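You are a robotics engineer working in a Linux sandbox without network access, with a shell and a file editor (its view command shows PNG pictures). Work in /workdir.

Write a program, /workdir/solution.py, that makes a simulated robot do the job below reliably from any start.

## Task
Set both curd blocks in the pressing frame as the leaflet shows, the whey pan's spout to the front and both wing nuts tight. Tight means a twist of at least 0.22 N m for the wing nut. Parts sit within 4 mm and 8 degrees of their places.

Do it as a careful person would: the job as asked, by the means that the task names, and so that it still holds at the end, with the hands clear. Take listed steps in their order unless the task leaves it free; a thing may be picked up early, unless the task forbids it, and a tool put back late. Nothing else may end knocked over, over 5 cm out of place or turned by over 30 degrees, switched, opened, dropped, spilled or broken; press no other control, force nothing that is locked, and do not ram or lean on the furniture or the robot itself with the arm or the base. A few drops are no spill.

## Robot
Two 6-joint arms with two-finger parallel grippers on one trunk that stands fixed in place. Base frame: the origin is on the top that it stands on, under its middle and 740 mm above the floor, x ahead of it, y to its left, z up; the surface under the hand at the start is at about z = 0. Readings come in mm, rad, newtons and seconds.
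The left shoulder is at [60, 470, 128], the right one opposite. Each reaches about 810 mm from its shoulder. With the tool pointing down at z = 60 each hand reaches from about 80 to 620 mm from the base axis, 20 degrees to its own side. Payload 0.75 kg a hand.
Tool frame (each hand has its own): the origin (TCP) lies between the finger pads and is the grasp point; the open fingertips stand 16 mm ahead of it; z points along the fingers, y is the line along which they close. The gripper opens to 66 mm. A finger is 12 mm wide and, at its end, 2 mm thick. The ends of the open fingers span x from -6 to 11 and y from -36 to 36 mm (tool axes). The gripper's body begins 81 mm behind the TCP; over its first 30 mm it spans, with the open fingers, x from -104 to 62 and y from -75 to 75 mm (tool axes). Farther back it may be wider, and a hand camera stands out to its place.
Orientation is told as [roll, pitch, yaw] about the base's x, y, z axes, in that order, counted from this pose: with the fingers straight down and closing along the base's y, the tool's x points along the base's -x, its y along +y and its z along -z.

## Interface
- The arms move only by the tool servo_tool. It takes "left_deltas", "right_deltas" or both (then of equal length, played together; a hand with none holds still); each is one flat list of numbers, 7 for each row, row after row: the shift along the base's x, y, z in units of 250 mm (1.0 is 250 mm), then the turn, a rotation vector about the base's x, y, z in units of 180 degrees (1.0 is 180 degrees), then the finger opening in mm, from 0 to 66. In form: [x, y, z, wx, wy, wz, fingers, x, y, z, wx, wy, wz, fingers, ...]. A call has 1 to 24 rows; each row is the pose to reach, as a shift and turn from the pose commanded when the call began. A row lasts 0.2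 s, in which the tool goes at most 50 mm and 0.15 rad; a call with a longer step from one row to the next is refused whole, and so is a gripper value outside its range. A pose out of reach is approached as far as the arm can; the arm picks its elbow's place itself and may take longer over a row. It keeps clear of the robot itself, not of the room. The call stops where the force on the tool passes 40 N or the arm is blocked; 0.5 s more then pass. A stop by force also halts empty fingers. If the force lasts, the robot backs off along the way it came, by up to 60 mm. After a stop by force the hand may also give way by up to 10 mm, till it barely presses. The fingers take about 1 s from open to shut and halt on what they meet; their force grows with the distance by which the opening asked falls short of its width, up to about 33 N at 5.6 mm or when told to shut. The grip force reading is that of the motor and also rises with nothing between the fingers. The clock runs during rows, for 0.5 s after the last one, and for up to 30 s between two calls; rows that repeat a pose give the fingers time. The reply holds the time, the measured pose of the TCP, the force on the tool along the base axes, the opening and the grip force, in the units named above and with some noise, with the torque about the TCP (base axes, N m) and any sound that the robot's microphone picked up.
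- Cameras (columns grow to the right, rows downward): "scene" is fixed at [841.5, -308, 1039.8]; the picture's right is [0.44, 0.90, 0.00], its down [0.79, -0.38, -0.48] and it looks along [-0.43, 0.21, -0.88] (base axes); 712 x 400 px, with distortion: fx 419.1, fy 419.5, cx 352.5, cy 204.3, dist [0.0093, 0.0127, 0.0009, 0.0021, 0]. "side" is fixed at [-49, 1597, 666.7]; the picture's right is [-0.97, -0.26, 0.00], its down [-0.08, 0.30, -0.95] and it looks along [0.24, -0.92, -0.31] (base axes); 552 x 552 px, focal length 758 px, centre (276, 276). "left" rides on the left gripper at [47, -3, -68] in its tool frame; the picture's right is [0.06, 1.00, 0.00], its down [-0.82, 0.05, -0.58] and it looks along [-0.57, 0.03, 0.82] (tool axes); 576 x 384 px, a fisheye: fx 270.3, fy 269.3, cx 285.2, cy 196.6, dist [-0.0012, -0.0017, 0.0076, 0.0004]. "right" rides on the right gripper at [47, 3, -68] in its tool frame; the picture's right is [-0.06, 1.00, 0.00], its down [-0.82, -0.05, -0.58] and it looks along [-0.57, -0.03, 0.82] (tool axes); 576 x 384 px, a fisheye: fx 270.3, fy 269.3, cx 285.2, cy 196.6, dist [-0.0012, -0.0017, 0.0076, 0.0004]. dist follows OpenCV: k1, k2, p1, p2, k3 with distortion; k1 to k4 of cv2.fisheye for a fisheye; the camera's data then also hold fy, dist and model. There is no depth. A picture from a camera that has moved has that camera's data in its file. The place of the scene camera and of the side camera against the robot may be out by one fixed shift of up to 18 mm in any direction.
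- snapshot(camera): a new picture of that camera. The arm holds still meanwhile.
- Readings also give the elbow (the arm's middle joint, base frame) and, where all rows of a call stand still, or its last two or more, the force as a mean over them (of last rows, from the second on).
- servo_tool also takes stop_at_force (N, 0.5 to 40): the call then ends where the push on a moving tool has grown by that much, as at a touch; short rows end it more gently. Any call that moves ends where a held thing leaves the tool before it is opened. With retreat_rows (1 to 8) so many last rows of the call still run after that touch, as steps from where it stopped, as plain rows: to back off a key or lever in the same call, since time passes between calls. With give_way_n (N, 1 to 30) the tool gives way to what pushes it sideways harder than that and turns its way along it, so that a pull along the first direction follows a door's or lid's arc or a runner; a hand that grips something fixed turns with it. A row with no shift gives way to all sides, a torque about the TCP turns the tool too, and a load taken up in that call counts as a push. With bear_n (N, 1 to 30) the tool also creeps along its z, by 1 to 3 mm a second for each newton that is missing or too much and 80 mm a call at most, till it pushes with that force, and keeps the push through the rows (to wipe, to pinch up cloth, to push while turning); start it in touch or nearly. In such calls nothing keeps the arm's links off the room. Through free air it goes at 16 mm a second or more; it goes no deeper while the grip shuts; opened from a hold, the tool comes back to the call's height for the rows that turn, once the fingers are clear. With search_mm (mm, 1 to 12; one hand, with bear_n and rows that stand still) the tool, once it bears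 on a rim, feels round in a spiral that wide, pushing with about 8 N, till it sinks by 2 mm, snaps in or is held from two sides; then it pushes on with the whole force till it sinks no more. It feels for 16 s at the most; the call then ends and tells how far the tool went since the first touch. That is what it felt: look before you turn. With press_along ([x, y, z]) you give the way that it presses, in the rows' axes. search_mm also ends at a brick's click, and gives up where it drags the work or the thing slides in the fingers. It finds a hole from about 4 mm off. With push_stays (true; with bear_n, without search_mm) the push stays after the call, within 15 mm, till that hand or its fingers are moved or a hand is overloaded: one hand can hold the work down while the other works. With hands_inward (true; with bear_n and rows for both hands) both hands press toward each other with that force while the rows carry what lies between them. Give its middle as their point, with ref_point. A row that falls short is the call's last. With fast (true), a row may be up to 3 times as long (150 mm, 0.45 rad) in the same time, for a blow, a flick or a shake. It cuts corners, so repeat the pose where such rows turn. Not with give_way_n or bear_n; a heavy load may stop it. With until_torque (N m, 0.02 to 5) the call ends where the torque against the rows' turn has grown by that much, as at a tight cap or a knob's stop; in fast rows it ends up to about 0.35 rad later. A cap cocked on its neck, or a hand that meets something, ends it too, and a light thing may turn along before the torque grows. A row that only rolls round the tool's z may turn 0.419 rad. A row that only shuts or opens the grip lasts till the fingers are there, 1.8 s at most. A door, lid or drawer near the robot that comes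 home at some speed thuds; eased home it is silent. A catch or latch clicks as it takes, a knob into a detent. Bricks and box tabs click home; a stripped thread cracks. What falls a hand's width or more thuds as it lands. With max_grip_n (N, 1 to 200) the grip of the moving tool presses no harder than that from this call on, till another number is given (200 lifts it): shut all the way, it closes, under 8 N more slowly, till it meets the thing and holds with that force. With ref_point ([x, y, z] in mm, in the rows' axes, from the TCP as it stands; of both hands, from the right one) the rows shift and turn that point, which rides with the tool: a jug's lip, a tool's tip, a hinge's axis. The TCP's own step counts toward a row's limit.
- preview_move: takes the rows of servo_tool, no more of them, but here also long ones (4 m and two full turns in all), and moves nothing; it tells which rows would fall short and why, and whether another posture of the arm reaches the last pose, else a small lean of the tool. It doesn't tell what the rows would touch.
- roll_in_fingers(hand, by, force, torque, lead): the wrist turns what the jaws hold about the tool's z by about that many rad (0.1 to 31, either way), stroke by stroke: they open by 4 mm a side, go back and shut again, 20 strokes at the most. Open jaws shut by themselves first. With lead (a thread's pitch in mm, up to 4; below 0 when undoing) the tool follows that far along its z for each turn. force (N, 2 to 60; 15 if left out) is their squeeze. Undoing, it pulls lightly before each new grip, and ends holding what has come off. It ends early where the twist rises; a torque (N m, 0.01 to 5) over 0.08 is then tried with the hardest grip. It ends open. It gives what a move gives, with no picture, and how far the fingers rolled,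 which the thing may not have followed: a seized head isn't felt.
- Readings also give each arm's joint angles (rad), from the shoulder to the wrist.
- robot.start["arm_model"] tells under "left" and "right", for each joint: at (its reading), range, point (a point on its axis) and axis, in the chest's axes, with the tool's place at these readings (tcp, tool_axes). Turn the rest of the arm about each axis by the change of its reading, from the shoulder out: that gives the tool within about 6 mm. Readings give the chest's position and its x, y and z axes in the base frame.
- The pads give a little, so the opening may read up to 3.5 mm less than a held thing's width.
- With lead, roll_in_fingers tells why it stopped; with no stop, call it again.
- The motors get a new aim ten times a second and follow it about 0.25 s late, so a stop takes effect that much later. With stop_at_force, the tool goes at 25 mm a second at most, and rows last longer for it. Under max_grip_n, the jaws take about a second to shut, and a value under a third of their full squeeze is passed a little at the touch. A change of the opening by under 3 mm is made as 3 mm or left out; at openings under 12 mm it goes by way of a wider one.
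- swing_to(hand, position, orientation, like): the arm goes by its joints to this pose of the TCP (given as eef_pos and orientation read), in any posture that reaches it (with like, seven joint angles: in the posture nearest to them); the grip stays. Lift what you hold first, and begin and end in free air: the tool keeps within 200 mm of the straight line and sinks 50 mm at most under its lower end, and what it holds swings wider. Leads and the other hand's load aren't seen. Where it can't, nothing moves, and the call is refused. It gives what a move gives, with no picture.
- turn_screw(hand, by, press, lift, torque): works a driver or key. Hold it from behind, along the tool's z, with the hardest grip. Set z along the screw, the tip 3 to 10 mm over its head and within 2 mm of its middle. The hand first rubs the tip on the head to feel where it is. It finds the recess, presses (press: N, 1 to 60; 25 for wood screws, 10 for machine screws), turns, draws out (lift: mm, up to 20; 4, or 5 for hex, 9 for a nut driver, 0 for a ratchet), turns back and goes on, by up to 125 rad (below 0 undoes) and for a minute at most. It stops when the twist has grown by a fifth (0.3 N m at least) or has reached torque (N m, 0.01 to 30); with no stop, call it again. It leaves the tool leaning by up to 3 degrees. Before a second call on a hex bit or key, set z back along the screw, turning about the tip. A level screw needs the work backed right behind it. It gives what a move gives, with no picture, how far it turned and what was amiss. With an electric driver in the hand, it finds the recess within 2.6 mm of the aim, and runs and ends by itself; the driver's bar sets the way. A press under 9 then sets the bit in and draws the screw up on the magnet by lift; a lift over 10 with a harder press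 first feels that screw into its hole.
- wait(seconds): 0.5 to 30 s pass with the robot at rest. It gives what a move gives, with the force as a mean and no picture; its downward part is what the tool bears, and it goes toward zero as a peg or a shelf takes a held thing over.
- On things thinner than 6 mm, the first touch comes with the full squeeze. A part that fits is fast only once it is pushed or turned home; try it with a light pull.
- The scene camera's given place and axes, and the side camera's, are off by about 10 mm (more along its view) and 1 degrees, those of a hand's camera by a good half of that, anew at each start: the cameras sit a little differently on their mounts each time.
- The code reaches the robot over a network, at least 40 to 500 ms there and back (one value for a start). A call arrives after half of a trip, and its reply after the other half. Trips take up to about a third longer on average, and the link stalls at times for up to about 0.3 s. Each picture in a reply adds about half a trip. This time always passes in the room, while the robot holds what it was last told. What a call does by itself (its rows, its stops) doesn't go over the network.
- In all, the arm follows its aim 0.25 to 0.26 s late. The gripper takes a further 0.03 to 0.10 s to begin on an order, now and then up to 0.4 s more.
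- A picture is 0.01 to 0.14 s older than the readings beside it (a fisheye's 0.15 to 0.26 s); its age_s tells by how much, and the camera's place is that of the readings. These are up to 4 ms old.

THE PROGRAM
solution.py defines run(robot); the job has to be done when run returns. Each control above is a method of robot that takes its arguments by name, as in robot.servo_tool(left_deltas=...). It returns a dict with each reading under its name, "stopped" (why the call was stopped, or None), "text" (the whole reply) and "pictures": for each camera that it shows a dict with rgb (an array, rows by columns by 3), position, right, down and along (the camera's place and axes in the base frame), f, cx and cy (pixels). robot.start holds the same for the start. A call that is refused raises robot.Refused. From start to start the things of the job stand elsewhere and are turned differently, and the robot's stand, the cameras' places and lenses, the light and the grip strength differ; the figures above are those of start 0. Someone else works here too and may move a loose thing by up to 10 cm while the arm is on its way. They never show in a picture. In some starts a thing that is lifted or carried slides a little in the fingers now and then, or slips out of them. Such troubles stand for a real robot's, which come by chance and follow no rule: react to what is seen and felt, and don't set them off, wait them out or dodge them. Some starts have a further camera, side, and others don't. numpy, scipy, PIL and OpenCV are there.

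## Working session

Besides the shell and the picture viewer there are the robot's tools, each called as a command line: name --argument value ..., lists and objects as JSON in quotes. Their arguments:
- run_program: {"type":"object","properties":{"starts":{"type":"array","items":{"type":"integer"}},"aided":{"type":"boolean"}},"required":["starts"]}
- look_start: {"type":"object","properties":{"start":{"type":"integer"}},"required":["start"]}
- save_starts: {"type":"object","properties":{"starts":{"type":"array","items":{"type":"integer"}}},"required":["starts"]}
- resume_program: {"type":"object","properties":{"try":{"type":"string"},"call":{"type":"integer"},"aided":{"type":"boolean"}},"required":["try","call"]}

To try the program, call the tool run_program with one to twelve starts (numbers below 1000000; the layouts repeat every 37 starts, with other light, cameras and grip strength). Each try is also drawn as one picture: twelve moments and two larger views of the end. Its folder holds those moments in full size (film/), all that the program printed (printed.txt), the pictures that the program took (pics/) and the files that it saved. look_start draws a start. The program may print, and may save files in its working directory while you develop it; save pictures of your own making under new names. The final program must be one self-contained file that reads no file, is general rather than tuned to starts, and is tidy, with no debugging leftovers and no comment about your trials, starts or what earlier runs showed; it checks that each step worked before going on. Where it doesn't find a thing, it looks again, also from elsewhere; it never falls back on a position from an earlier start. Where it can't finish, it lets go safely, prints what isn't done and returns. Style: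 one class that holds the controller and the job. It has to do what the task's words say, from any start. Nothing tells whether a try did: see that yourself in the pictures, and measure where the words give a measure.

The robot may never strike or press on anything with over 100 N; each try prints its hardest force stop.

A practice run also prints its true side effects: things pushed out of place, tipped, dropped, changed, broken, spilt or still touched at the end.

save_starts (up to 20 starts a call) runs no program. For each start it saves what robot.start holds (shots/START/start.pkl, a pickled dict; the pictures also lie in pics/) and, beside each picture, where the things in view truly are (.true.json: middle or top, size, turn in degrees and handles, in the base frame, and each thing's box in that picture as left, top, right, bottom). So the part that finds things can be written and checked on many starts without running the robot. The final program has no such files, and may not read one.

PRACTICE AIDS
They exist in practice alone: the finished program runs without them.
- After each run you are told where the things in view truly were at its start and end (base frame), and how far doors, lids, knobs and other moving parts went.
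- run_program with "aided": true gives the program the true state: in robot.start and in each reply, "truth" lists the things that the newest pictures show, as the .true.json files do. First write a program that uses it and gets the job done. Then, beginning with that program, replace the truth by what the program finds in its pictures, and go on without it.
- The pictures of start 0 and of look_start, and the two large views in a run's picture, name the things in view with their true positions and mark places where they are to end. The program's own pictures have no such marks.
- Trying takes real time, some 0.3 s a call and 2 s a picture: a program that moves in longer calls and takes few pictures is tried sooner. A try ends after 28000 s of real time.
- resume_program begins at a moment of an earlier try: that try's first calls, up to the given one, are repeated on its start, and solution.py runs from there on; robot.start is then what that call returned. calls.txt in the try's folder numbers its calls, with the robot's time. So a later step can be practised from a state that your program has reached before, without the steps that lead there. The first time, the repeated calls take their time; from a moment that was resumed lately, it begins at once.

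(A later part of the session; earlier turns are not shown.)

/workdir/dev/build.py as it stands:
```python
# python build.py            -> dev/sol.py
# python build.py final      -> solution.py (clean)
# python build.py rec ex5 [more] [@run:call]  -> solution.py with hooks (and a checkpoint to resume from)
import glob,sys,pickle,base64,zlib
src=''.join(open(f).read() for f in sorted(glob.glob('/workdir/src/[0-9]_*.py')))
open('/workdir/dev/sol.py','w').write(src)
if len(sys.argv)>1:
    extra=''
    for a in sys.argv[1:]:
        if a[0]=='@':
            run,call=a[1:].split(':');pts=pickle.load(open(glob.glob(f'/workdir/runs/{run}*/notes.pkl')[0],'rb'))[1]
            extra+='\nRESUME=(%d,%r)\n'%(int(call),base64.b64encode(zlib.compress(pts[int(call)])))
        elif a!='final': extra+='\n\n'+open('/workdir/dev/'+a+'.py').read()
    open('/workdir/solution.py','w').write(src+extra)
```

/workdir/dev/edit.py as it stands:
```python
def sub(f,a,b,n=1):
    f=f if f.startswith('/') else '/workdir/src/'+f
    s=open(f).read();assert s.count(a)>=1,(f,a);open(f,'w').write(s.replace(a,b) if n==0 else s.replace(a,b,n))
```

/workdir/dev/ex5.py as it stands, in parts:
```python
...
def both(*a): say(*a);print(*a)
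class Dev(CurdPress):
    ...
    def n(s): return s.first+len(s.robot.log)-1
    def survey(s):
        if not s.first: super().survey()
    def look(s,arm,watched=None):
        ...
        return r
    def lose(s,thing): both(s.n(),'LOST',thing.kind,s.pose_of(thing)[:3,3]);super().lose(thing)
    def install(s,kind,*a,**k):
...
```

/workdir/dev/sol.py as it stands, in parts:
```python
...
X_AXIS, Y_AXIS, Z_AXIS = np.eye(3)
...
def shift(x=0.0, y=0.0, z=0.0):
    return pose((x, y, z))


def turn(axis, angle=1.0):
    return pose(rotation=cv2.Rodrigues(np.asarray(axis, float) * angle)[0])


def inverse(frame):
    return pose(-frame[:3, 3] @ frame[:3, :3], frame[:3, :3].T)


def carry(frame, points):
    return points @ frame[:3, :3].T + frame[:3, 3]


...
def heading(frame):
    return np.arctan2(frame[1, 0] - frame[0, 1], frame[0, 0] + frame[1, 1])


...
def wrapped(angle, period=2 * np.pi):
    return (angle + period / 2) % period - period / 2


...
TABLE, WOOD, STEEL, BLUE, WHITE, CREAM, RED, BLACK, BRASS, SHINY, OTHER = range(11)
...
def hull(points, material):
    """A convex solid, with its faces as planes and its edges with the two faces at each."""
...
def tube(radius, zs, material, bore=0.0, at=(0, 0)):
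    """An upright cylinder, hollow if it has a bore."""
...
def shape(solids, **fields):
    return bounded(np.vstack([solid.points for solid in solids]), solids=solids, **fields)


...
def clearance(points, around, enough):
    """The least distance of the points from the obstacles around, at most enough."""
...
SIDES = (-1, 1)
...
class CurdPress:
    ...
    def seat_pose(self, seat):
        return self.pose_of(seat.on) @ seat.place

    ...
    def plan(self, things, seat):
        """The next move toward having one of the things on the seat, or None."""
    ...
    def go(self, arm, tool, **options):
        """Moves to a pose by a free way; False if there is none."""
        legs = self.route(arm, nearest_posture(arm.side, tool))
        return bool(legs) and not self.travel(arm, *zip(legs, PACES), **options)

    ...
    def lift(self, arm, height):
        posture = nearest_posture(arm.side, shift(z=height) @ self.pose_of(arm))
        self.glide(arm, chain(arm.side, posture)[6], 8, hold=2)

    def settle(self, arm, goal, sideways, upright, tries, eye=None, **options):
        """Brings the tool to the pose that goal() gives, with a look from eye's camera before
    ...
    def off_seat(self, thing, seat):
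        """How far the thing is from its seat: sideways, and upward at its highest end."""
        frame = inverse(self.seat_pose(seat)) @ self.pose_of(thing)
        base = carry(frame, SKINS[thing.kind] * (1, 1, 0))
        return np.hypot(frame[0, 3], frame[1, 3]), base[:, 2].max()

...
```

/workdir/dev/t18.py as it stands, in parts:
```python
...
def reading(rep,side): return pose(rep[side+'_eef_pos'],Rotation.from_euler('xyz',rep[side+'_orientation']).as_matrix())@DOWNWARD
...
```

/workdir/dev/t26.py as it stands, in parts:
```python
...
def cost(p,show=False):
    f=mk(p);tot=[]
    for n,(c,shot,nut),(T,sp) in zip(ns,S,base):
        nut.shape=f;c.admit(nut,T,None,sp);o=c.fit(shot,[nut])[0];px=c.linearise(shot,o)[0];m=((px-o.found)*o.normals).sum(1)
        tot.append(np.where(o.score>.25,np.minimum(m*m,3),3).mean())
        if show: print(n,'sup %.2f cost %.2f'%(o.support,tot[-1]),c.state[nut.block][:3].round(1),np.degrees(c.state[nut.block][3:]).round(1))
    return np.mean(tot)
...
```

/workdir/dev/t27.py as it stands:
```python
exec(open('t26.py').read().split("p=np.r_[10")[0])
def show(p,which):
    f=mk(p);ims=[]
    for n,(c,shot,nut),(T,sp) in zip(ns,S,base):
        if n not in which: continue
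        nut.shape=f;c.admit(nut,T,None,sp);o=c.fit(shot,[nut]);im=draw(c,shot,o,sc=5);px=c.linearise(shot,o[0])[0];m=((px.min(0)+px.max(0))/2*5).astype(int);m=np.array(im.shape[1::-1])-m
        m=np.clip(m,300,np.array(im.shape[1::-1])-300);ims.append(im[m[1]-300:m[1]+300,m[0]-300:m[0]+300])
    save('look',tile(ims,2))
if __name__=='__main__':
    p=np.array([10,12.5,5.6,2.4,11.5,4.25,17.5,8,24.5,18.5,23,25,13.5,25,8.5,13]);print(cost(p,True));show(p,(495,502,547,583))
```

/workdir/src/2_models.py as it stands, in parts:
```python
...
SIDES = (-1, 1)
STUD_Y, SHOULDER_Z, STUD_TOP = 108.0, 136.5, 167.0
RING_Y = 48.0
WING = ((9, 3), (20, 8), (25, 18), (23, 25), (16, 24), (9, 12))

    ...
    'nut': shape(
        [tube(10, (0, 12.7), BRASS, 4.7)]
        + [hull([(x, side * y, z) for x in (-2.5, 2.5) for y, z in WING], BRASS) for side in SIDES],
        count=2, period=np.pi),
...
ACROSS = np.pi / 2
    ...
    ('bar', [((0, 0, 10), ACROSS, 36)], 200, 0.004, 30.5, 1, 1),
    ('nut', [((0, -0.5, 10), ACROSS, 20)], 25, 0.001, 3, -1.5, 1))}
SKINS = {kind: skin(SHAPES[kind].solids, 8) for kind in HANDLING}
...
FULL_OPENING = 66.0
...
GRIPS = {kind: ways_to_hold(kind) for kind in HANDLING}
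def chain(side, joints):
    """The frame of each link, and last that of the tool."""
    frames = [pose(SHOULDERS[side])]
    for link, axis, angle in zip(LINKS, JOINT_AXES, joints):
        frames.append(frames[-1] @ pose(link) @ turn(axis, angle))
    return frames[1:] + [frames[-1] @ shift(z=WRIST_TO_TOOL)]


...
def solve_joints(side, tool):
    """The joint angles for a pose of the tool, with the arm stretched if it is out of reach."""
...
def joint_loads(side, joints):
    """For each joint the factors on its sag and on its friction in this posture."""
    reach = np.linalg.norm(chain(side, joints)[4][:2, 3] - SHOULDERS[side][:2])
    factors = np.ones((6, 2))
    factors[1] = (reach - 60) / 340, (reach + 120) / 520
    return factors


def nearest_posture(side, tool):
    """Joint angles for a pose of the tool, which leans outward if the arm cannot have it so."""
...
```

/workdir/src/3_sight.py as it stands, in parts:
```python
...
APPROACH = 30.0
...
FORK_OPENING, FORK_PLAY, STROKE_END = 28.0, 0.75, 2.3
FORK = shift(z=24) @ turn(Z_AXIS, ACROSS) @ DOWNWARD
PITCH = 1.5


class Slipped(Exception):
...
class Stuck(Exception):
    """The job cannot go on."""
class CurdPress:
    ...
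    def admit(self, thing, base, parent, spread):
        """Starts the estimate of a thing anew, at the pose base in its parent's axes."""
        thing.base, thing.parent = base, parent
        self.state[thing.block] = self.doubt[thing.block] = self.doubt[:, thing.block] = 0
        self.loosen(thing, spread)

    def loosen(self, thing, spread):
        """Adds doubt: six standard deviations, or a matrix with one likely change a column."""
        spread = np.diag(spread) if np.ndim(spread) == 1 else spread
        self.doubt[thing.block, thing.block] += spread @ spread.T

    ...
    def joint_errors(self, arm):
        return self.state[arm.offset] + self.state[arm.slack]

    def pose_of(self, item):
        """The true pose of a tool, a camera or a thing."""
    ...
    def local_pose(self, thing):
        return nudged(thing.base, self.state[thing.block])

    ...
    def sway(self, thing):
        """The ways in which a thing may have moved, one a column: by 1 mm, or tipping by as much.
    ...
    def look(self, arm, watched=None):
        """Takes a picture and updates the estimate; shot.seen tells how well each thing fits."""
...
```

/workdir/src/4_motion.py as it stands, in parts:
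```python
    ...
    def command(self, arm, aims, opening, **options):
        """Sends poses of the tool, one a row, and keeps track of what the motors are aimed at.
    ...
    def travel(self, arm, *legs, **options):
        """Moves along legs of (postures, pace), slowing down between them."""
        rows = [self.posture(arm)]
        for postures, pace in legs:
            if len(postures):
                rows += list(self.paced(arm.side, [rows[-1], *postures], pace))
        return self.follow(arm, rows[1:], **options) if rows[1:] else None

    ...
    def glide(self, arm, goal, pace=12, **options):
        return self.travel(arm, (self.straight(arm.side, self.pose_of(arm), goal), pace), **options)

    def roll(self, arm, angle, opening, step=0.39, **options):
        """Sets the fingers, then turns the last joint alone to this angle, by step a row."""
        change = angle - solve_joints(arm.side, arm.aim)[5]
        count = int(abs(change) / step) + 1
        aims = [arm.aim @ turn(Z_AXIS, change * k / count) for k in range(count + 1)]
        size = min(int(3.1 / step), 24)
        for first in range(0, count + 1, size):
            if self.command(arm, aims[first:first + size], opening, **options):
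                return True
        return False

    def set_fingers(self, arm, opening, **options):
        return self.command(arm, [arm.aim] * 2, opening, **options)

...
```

View /workdir/tmp/look.png

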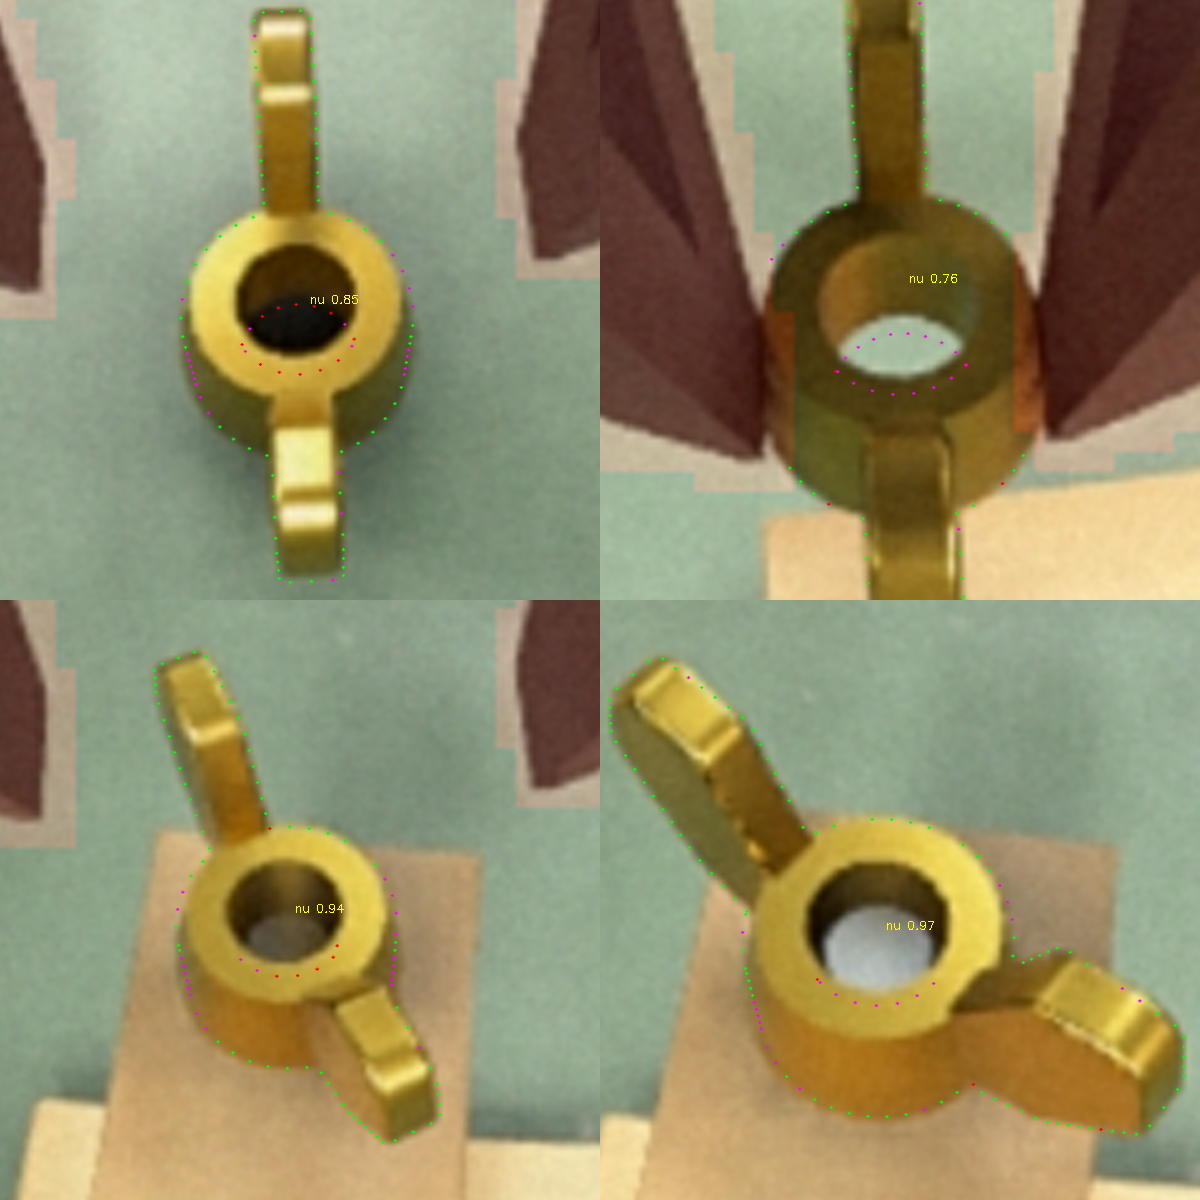

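```bash
cd /workdir/dev; export OPENBLAS_NUM_THREADS=1; cat > t28.py <<'E'
__name__='x';exec(open('t27.py').read())
def mk(p):
    W=np.reshape(p[5:],(-1,2));h=p[1]
    hub=[tube(p[0]+(p[4]-p[0])*f,(0,max(h*f,1.5)),BRASS,p[2]) for f in(0,.5,1)]
    return shape(hub+[hull([(x,side*y,z) for x in(-p[3],p[3]) for y,z in W],BRASS) for side in SIDES],count=2,period=np.pi)
p=np.array([10.8,14,5.1,2.4,9,9,3,17.5,8,24.5,18.5,23,25,14,25,8,13]);best=cost(p);t0=time.time();print(best)
for step in(1,.5,.25):
    for i in range(len(p)):
        for d in(step,-step):
            ok=False
            while True:
                q=p.copy();q[i]+=d*(.4 if i in(0,2,3,4) else 1);v=cost(q)
                if v<best-.002: best,p,ok=v,q,True
                else: break
            if ok: break
    print(step,'%.3f'%best,p.round(2),'%.0fs'%(time.time()-t0),flush=True)
cost(p,True);show(p,(495,502,547,583))
E
python t28.py
```

```text
0.665789073637804
1 0.479 [11.2 14.   5.5  2.4  9.   9.   3.  18.5  7.  24.5 17.5 23.  25.  15.  25.   8.  13. ] 13s
0.5 0.452 [11.2 14.   5.5  2.4  9.   9.   2.5 18.5  7.  25.  18.  23.  24.5 15.  25.   8.  13. ] 25s
0.25 0.404 [11.1  13.5   5.5   2.4   9.    9.    2.5  18.5   7.   25.   17.75 23.   24.5  15.   25.    8.   13.  ] 38s
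493 sup 0.82 cost 0.76 [ 0.4  1.1 -0. ] [-0. -0. -0.]
495 sup 0.80 cost 0.77 [ 0.4  1.1 -0.1] [ 0.   0.  -0.1]
499 sup 0.98 cost 0.17 [ 0.5  1.6 -0.4] [ 3.4 -1.   0. ]
502 sup 0.98 cost 0.29 [-1.7  0.  -0.6] [ 0.1  3.6 -0.2]
506 sup 1.00 cost 0.30 [-1.8  0.1 -0.6] [ 0.2  3.7 -0. ]
516 sup 1.00 cost 0.34 [-1.8  0.1 -0.6] [ 0.2  3.9 -0. ]
522 sup 1.00 cost 0.41 [-1.7 -0.1 -1. ] [-0.4  2.7  0.1]
547 sup 0.99 cost 0.43 [-0.1 -0.2 -0.8] [-0.  -0.   0.7]
555 sup 1.00 cost 0.32 [-0.1  0.  -0.6] [-0.  -0.   1.5]
583 sup 1.00 cost 0.29 [-0.1 -0.1 -0.5] [-0.1 -0.   1.3]
619 sup 0.98 cost 0.38 [-0.2  0.1 -0. ] [-0.1  0.   1.6]
```

View /workdir/tmp/look.png

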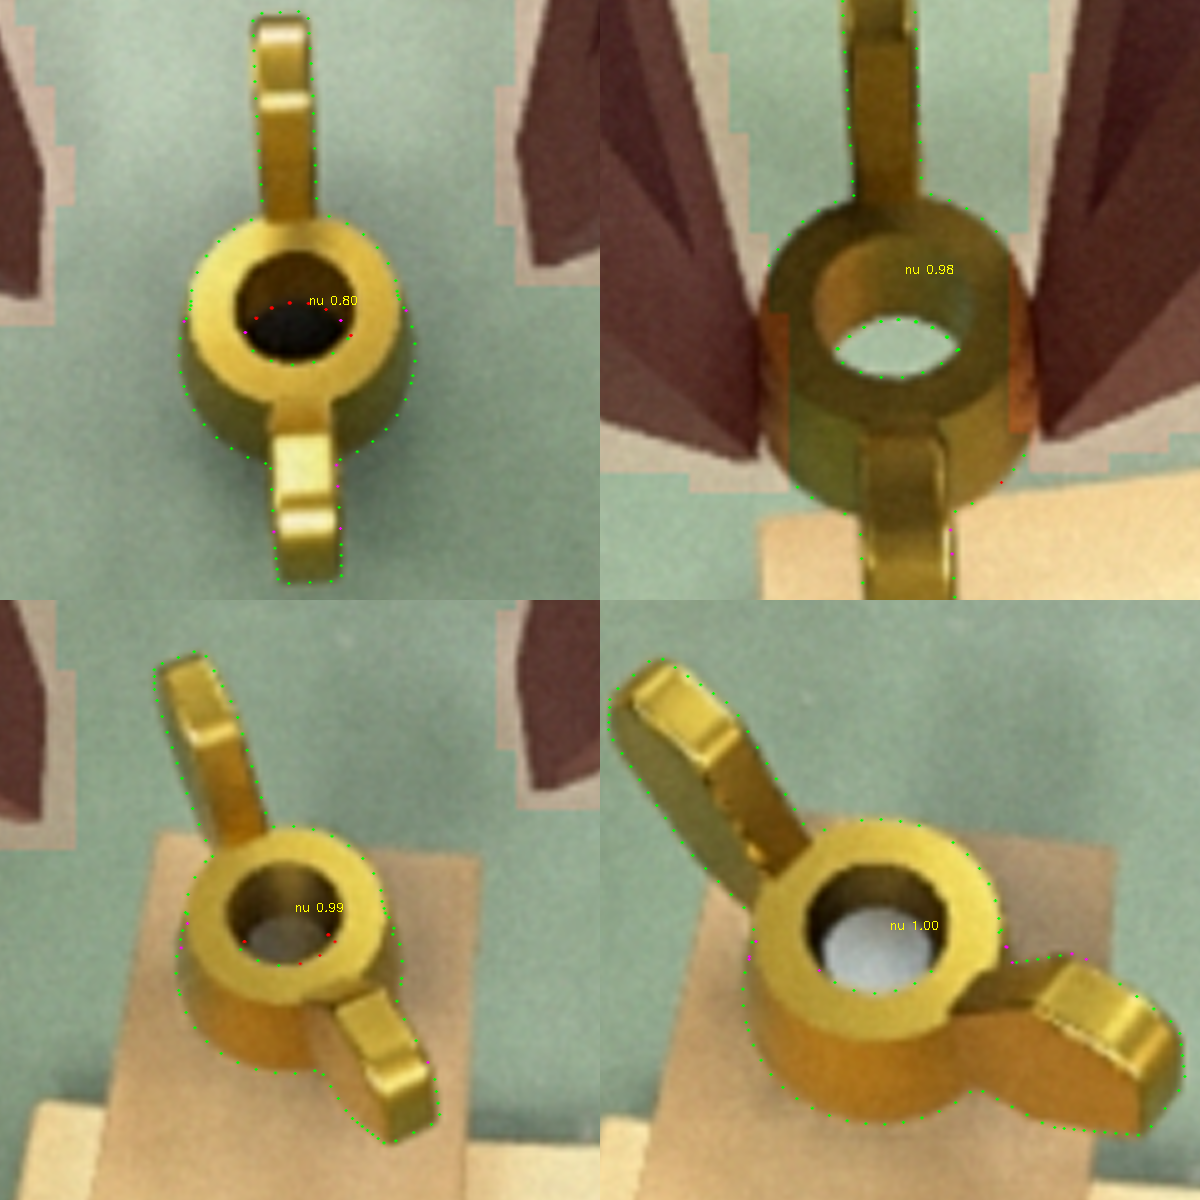

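```bash
cd /workdir/dev; export OPENBLAS_NUM_THREADS=1; cat > /tmp/e.py <<'E'
import sys;sys.path.insert(0,'/workdir/dev')
from edit import sub
sub('2_models.py',"WING = ((9, 3), (20, 8), (25, 18), (23, 25), (16, 24), (9, 12))","WING = ((9, 2.5), (18.5, 7), (25, 17.7), (23, 24.5), (15, 25), (8, 13))")
sub('2_models.py',"""        [tube(10, (0, 12.7), BRASS, 4.7)]
        + [hull([(x, side * y, z) for x in (-2.5, 2.5) for y, z in WING], BRASS) for side in SIDES],""",
"""        [tube(radius, (0, top), BRASS, 5.5) for radius, top in ((9, 13.5), (10, 6.8), (11.1, 1.5))]
        + [hull([(x, side * y, z) for x in (-2.4, 2.4) for y, z in WING], BRASS) for side in SIDES],""")
sub('2_models.py',"25, 0.001, 3, -1.5, 1))}","25, 0.001, 3, -1.2, 1.3))}")
sub('3_sight.py',"PITCH = 1.5\n","PITCH = 1.5\nTIGHT_TWIST = 0.5\n")
sub('4_motion.py',"    def roll(self, arm, angle",'''    def relax(self, arm):
        """Aims the motors where their joints rest without pulling against their friction."""
        joints = solve_joints(arm.side, arm.reading)
        sag = (joint_loads(arm.side, joints) * arm.leads)[:, 0]
        self.command(arm, [chain(arm.side, joints + sag)[6]], arm.fingers)

    def roll(self, arm, angle''')
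E
python /tmp/e.py; cat > ../src/7_nuts.py <<'E'

    # ------------------------------------------------------------ the wing nuts

    def catch_thread(self, plan):
        """Turns the held nut onto its stud; True if it then withstands a light pull."""
        arm, nut, seat = plan.arm, plan.thing, plan.seat

        def screw(angle, drop, **options):
            stud, grip = self.seat_pose(seat), inverse(self.local_pose(nut))
            top = stud @ shift(z=drop) @ turn(Z_AXIS, heading(inverse(stud) @ self.pose_of(nut)))
            path = [nearest_posture(arm.side, top @ turn(Z_AXIS, -part * angle) @ grip)
                    for part in np.linspace(0, 1, 25)]
            return self.travel(arm, (path, 8), hold=2, touching=True, **options)

        start = arm.joints[5]
        if screw(STROKE_END - start, seat.drop - 0.5, until_torque=0.15):
            screw(start - arm.joints[5] - 0.3, 0)
            return False
        self.glide(arm, shift(z=4.5) @ self.pose_of(arm), 3, hold=2, touching=True)
        self.loosen(nut, np.c_[self.sway(nut), (0, 0, 0, 0, 0, 0.25)])
        self.look(arm, nut)
        caught = self.off_seat(nut, seat)[1] < 1.5
        if caught:
            self.relax(arm)
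        return caught

    def stroke(self, arm, step):
        """Turns the fork on by step a row; True if the nut is tight before the stroke's end."""
        tight = False
        if self.roll(arm, STROKE_END, FORK_OPENING, step, until_torque=0.12):
            for _ in range(14):
                self.roll(arm, solve_joints(arm.side, arm.aim)[5] + 0.03, FORK_OPENING)
                tight = -arm.torque @ arm.reading[:3, 2] > TIGHT_TWIST
                if tight:
                    break
            self.roll(arm, arm.joints[5] - 0.15, FORK_OPENING)
        self.set_fingers(arm, FULL_OPENING)
        return tight

    def tighten(self, arm, nut):
        """Runs the nut down its stud, half a turn a stroke, until it is tight on the bar."""
        stud = shift(0, np.sign(nut.base[1, 3]) * STUD_Y)

        def follow_nut(turned):
            rest = self.local_pose(nut)
            place = stud @ shift(z=rest[2, 3] - PITCH * turned / (2 * np.pi))
            self.admit(nut, place @ turn(Z_AXIS, heading(rest) - turned), self.frame,
                       (0.3, 0.3, 0.4, 0.003, 0.003, 0.15))
            self.look(arm)
            return self.local_pose(nut)[2, 3] - BAR_TOP

        def goal(height=APPROACH):
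            joints = nearest_posture(arm.side, shift(z=height) @ self.pose_of(nut) @ FORK)
            joints[5] = wrapped(joints[5] + STROKE_END - ACROSS, np.pi) - STROKE_END + ACROSS
            return chain(arm.side, joints)[6]

        arm.fingers = FULL_OPENING
        gap = follow_nut(0)
        if not self.go(arm, goal()):
            raise Stuck('the nut cannot be reached')
        for _ in range(24):
            start = solve_joints(arm.side, goal(0))[5] - self.joint_errors(arm)[5]
            self.roll(arm, start, FULL_OPENING)
            self.settle(arm, lambda: goal(0), 1.5, 1.5, 3)
            self.relax(arm)
            tight = self.stroke(arm, 0.39 if gap > 2.5 else 0.08)
            gap = follow_nut(max(arm.joints[5] - start - FORK_PLAY, 0))
            if tight and gap < 2:
                self.lift(arm, APPROACH)
                return
        raise Stuck('a wing nut does not get tight')
E
sed -i 's/^STUD_Y, SHOULDER_Z, STUD_TOP = 108.0, 136.5, 167.0/STUD_Y, SHOULDER_Z, BAR_TOP, STUD_TOP = 108.0, 136.5, 154.5, 167.0/' ../src/2_models.py
python - <<'E'
s=open('/workdir/dev/ex5.py').read()
s=s.replace("    def lose(s,thing)","""    def stroke(s,arm,step):
        r=super().stroke(arm,step)
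        if r: both(s.n(),'tight',arm.side,'gap %.1f'%(s.local_pose(s.cur.thing)[2,3]-BAR_TOP) if s.cur else '')
        return r
    def lose(s,thing)""")
s=s.replace("        if not s.first: super().survey()","        if not s.first: super().survey();both(s.n(),'frame',s.pose_of(s.frame)[:2,3],'%.0f'%np.degrees(heading(s.pose_of(s.frame))))")
open('/workdir/dev/ex5.py','w').write(s)
E
python build.py rec ex5; python -c "
import sys;sys.path.insert(0,'/workdir');import solution;print([(k,len(v)) for k,v in solution.GRIPS.items()])"
```

```text
[('pan', 0), ('guide', 26), ('mould', 13), ('curd', 13), ('follower', 13), ('spring', 13), ('pad', 13), ('bar', 12), ('nut', 13)]
```

```bash
cd /workdir; grep -n "'pan'" -A3 tmp/src_v1/2_models.py | head -30; grep -n "def ways_to_hold" -A18 tmp/src_v1/2_models.py; grep -n "'pan'" runs/015_start0/solution.py runs/013_start0/solution.py; grep -n "TAKE pan" -A22 runs/013_start0/trace.txt | cut -c1-170
```

```text
26:    'pan': shape(
27-        [box((-39, 39), (-87, 87), (0, 4), STEEL), box((39, 41), (-89, 89), (0, 18), STEEL),
28-         box((-75, -39), (-9, 9), (0, 2), STEEL)]
29-        + [box(xs, (side * y0, side * y1), (0, top), STEEL) for side in SIDES
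--
59:    'pan': Record(grips=[((40, 0, 11), side * ACROSS, 2) for side in SIDES],
60-                  force=200, entry=9, drop=0, play=2),
61-    'guide': Record(grips=[((0, 0, 19), 0, 10.6), ((0, 0, 19), ACROSS, 30)],
62-                    force=20, entry=14, drop=0, play=2),
109:def ways_to_hold(kind):
110-    """Poses of the tool in the part's axes, leaning about the line along which it closes."""
111-    grips, own = [], obstacles([(SHAPES[kind], np.eye(4))])
112-    for number, (point, angle, width) in enumerate(HANDLING[kind].grips):
113-        opening = min(width + 15, FULL_OPENING)
114-        hand = np.vstack([PALM_SKIN] + [FINGER_SKINS[s] + (0, s * opening / 2, 0) for s in SIDES])
115-        for tilt in np.radians(np.arange(-48, 49, 8)):
116-            tool = (shift(*point) @ turn(Z_AXIS, angle) @ turn(Y_AXIS, tilt) @ DOWNWARD
117-                    @ shift(*-PAD_MIDDLE))
118-            if clearance(carry(tool, hand), own, 2) > 1.5:
119-                grips.append(Record(tool=tool, width=width, opening=opening, give=5 * (kind == 'curd'),
120-                                    cost=0.6 * abs(tilt) + 1.2 * tilt ** 2 + 0.1 * number))
121-    return sorted(grips, key=lambda grip: grip.cost)
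122-
123-
124-GRIPS = {kind: ways_to_hold(kind) for kind in HANDLING}
125-
126-
127-def chain(side, joints):
runs/015_start0/solution.py:271:    'pan': shape(
runs/015_start0/solution.py:304:    'pan': Record(grips=[((40, 0, 11), side * ACROSS, 2) for side in SIDES],
runs/015_start0/solution.py:1379:        pan = self.install('pan', self.frame, shift(z=20))
runs/015_start0/solution.py:1425:KIND={'whey pan':'pan','mould guide':'guide','baby mould':'mould','curd block':'curd','mould follower':'follower','press spring':'spring','spring pad':'pad','pressing bar':'bar','wing nut':'nut','leaflet':'leaflet'}
runs/013_start0/solution.py:271:    'pan': shape(
runs/013_start0/solution.py:304:    'pan': Record(grips=[((40, 0, 11), side * ACROSS, 2) for side in SIDES],
runs/013_start0/solution.py:1379:        pan = self.install('pan', self.frame, shift(z=20))
runs/013_start0/solution.py:1426:KIND={'whey pan':'pan','mould guide':'guide','baby mould':'mould','curd block':'curd','mould follower':'follower','press spring':'spring','spring pad':'pad','pressing bar':'bar','wing nut':'nut','leaflet':'leaflet'}
12:26 TAKE pan left tilt 16 cost 2.3  [285.1 234.4   0. ]
13-   28 look l  | fr98 le100 pa89 gu98 mo96 mo72 cu88 cu99 fo100 sp90 pa100 nu68 nu85
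14-   30 look l  | fr100 le0 pa79 gu99 cu61 sp97 pa99 nu75 nu84
15-   31 glide err [ 2.5 -0.  -1.5] [-0.2  0.3 -0.2] F [0.8 0.9 7.9] w 16.7 
16-   32 glide err [2.3 0.  0.5] [-0.4 -0.2  0. ] F [ 4.  -1.8  8.7] w 16.5 
17-   33 glide err [ 1.5 -0.   0.5] [ 0.1 -0.4  0.4] F [ 4.3 -0.6  5.5] w 16.3 
18-   34 glide err [ 1.3 -0.2  0.4] [-0.  -0.3  0. ] F [2.6 0.  9.8] w 16.3 
19-   35 glide err [ 1.2 -0.2  0.4] [-0.1 -0.2  0.1] F [ 2.8  0.6 11.8] w 16.1 
20-   36 fingers 0 -> 2.4 F [ 0.8 -0.1 15.8]
21-   37 glide err [ -6.5   4.5 -11.3] [ 1.1  1.7 -0.5] F [ 0.7 -0.6 -5.4] w 2.4 
22-   38 look l pan sup 0.90 rel [-93.7 277.8  -0.4] lean 2.5 yaw -6.4 inhand [ 0.4 -0.4 -1.7] [-0.3  0.8  0.2] | fr100 le0 pa90 gu99 sp74
23-38 PUT
24-   41 look l pan sup 0.35 rel [  4.  -14.2 211.7] lean 18.9 yaw 2.1 inhand [ 0.4 -0.4 -1.6] [-0.4  0.8  0.2] | le33 pa35 mo100 mo98 fo97
25-   43 look l pan sup 0.83 rel [ 0.2 -0.4  3.7] lean 1.7 yaw -0.1 inhand [ 0.2 -0.3 -1.8] [-0.7  1.5  0. ] | fr100 le73 pa83 cu66
26-   44 glide err [ 2.   0.8 -6.5] [0.4 0.5 0.1] F [  8.2 -11.2  -1.9] w 2.4 
27-   45 look l pan sup 0.91 rel [-0.6  1.1  8.4] lean 0.8 yaw 0.2 inhand [ 0.2 -0.2 -1.9] [-0.9  1.6  0.1] | fr100 le73 pa91 cu99
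28-   46 glide err [ 1.2 -0.1 -0.6] [-0.1  0.2 -0.2] F [  8.5 -11.3  -1.1] w 2.4 
29-   47 look l pan sup 0.90 rel [-0.8  0.4 13. ] lean 0.3 yaw 0.0 inhand [ 0.2 -0.2 -2. ] [-1.   1.6  0.2] | fr100 le66 pa90 cu100
30-   48 glide err [ 1.9  0.  -2.7] [-0.  -0.1 -0.1] F [ 3.7 -3.7 -1.4] w 2.4 
31-   49 look l pan sup 0.94 rel [-0.2  0.4 10.6] lean 0.0 yaw 0.0 inhand [ 0.1 -0.2 -2.1] [-1.2  1.6  0.2] | fr100 le68 pa94 cu98
32-   50 glide err [ 2.  -0.4  3.5] [-0.  -0.2 -0.2] F [-1.5  3.9  1.7] w 2.4 
33-   51 glide err [ 1.   0.1 -1.9] [-0.3  0.  -0.1] F [  8.  -10.4   0.7] w 2.4 
34-   52 look l pan sup 0.91 rel [-1.3  0.   0.9] lean 2.2 yaw -0.2 inhand [ 0.   0.2 -1.6] [-3.3  1.6  0.5] | fr100 le70 pa91
```

```bash
cd /workdir/dev; export OPENBLAS_NUM_THREADS=1; cat > /tmp/e.py <<'E'
import sys;sys.path.insert(0,'/workdir/dev')
from edit import sub
sub('2_models.py',"""            if clearance(carry(tool, hand), own, 2) > 1.5:
                grips.append(Record(tool=tool, width=width, opening=opening, tilt=abs(tilt),
                                    give=5 * (kind == 'curd'),
                                    cost=0.6 * abs(tilt) + 1.2 * tilt ** 2 + 0.1 * number))
""","""            for rise in range(5):
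                if clearance(carry(shift(z=rise) @ tool, hand), own, 2) > 0.9:
                    grips.append(Record(tool=shift(z=rise) @ tool, width=width, opening=opening,
                                        tilt=abs(tilt), give=5 * (kind == 'curd'),
                                        cost=0.6 * abs(tilt) + 1.2 * tilt ** 2 + 0.1 * number))
                    break
""")
E
python /tmp/e.py; python build.py rec ex5; python -c "
import sys;sys.path.insert(0,'/workdir');import solution as s;print([(k,len(v)) for k,v in s.GRIPS.items()]);print([(round(g.tilt,2),s.carry(g.tool,s.PAD_MIDDLE)[2].round()) for g in s.GRIPS['pan']])"
```

```text
[('pan', 26), ('guide', 26), ('mould', 13), ('curd', 13), ('follower', 13), ('spring', 13), ('pad', 13), ('bar', 12), ('nut', 13)]
[(np.float64(0.0), np.float64(11.0)), (np.float64(0.0), np.float64(11.0)), (np.float64(0.14), np.float64(12.0)), (np.float64(0.14), np.float64(12.0)), (np.float64(0.14), np.float64(12.0)), (np.float64(0.14), np.float64(12.0)), (np.float64(0.28), np.float64(13.0)), (np.float64(0.28), np.float64(12.0)), (np.float64(0.28), np.float64(13.0)), (np.float64(0.28), np.float64(12.0)), (np.float64(0.42), np.float64(13.0)), (np.float64(0.42), np.float64(13.0)), (np.float64(0.42), np.float64(13.0)), (np.float64(0.42), np.float64(13.0)), (np.float64(0.56), np.float64(14.0)), (np.float64(0.56), np.float64(13.0)), (np.float64(0.56), np.float64(14.0)), (np.float64(0.56), np.float64(13.0)), (np.float64(0.7), np.float64(14.0)), (np.float64(0.7), np.float64(13.0)), (np.float64(0.7), np.float64(14.0)), (np.float64(0.7), np.float64(13.0)), (np.float64(0.84), np.float64(14.0)), (np.float64(0.84), np.float64(13.0)), (np.float64(0.84), np.float64(14.0)), (np.float64(0.84), np.float64(13.0))]
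```

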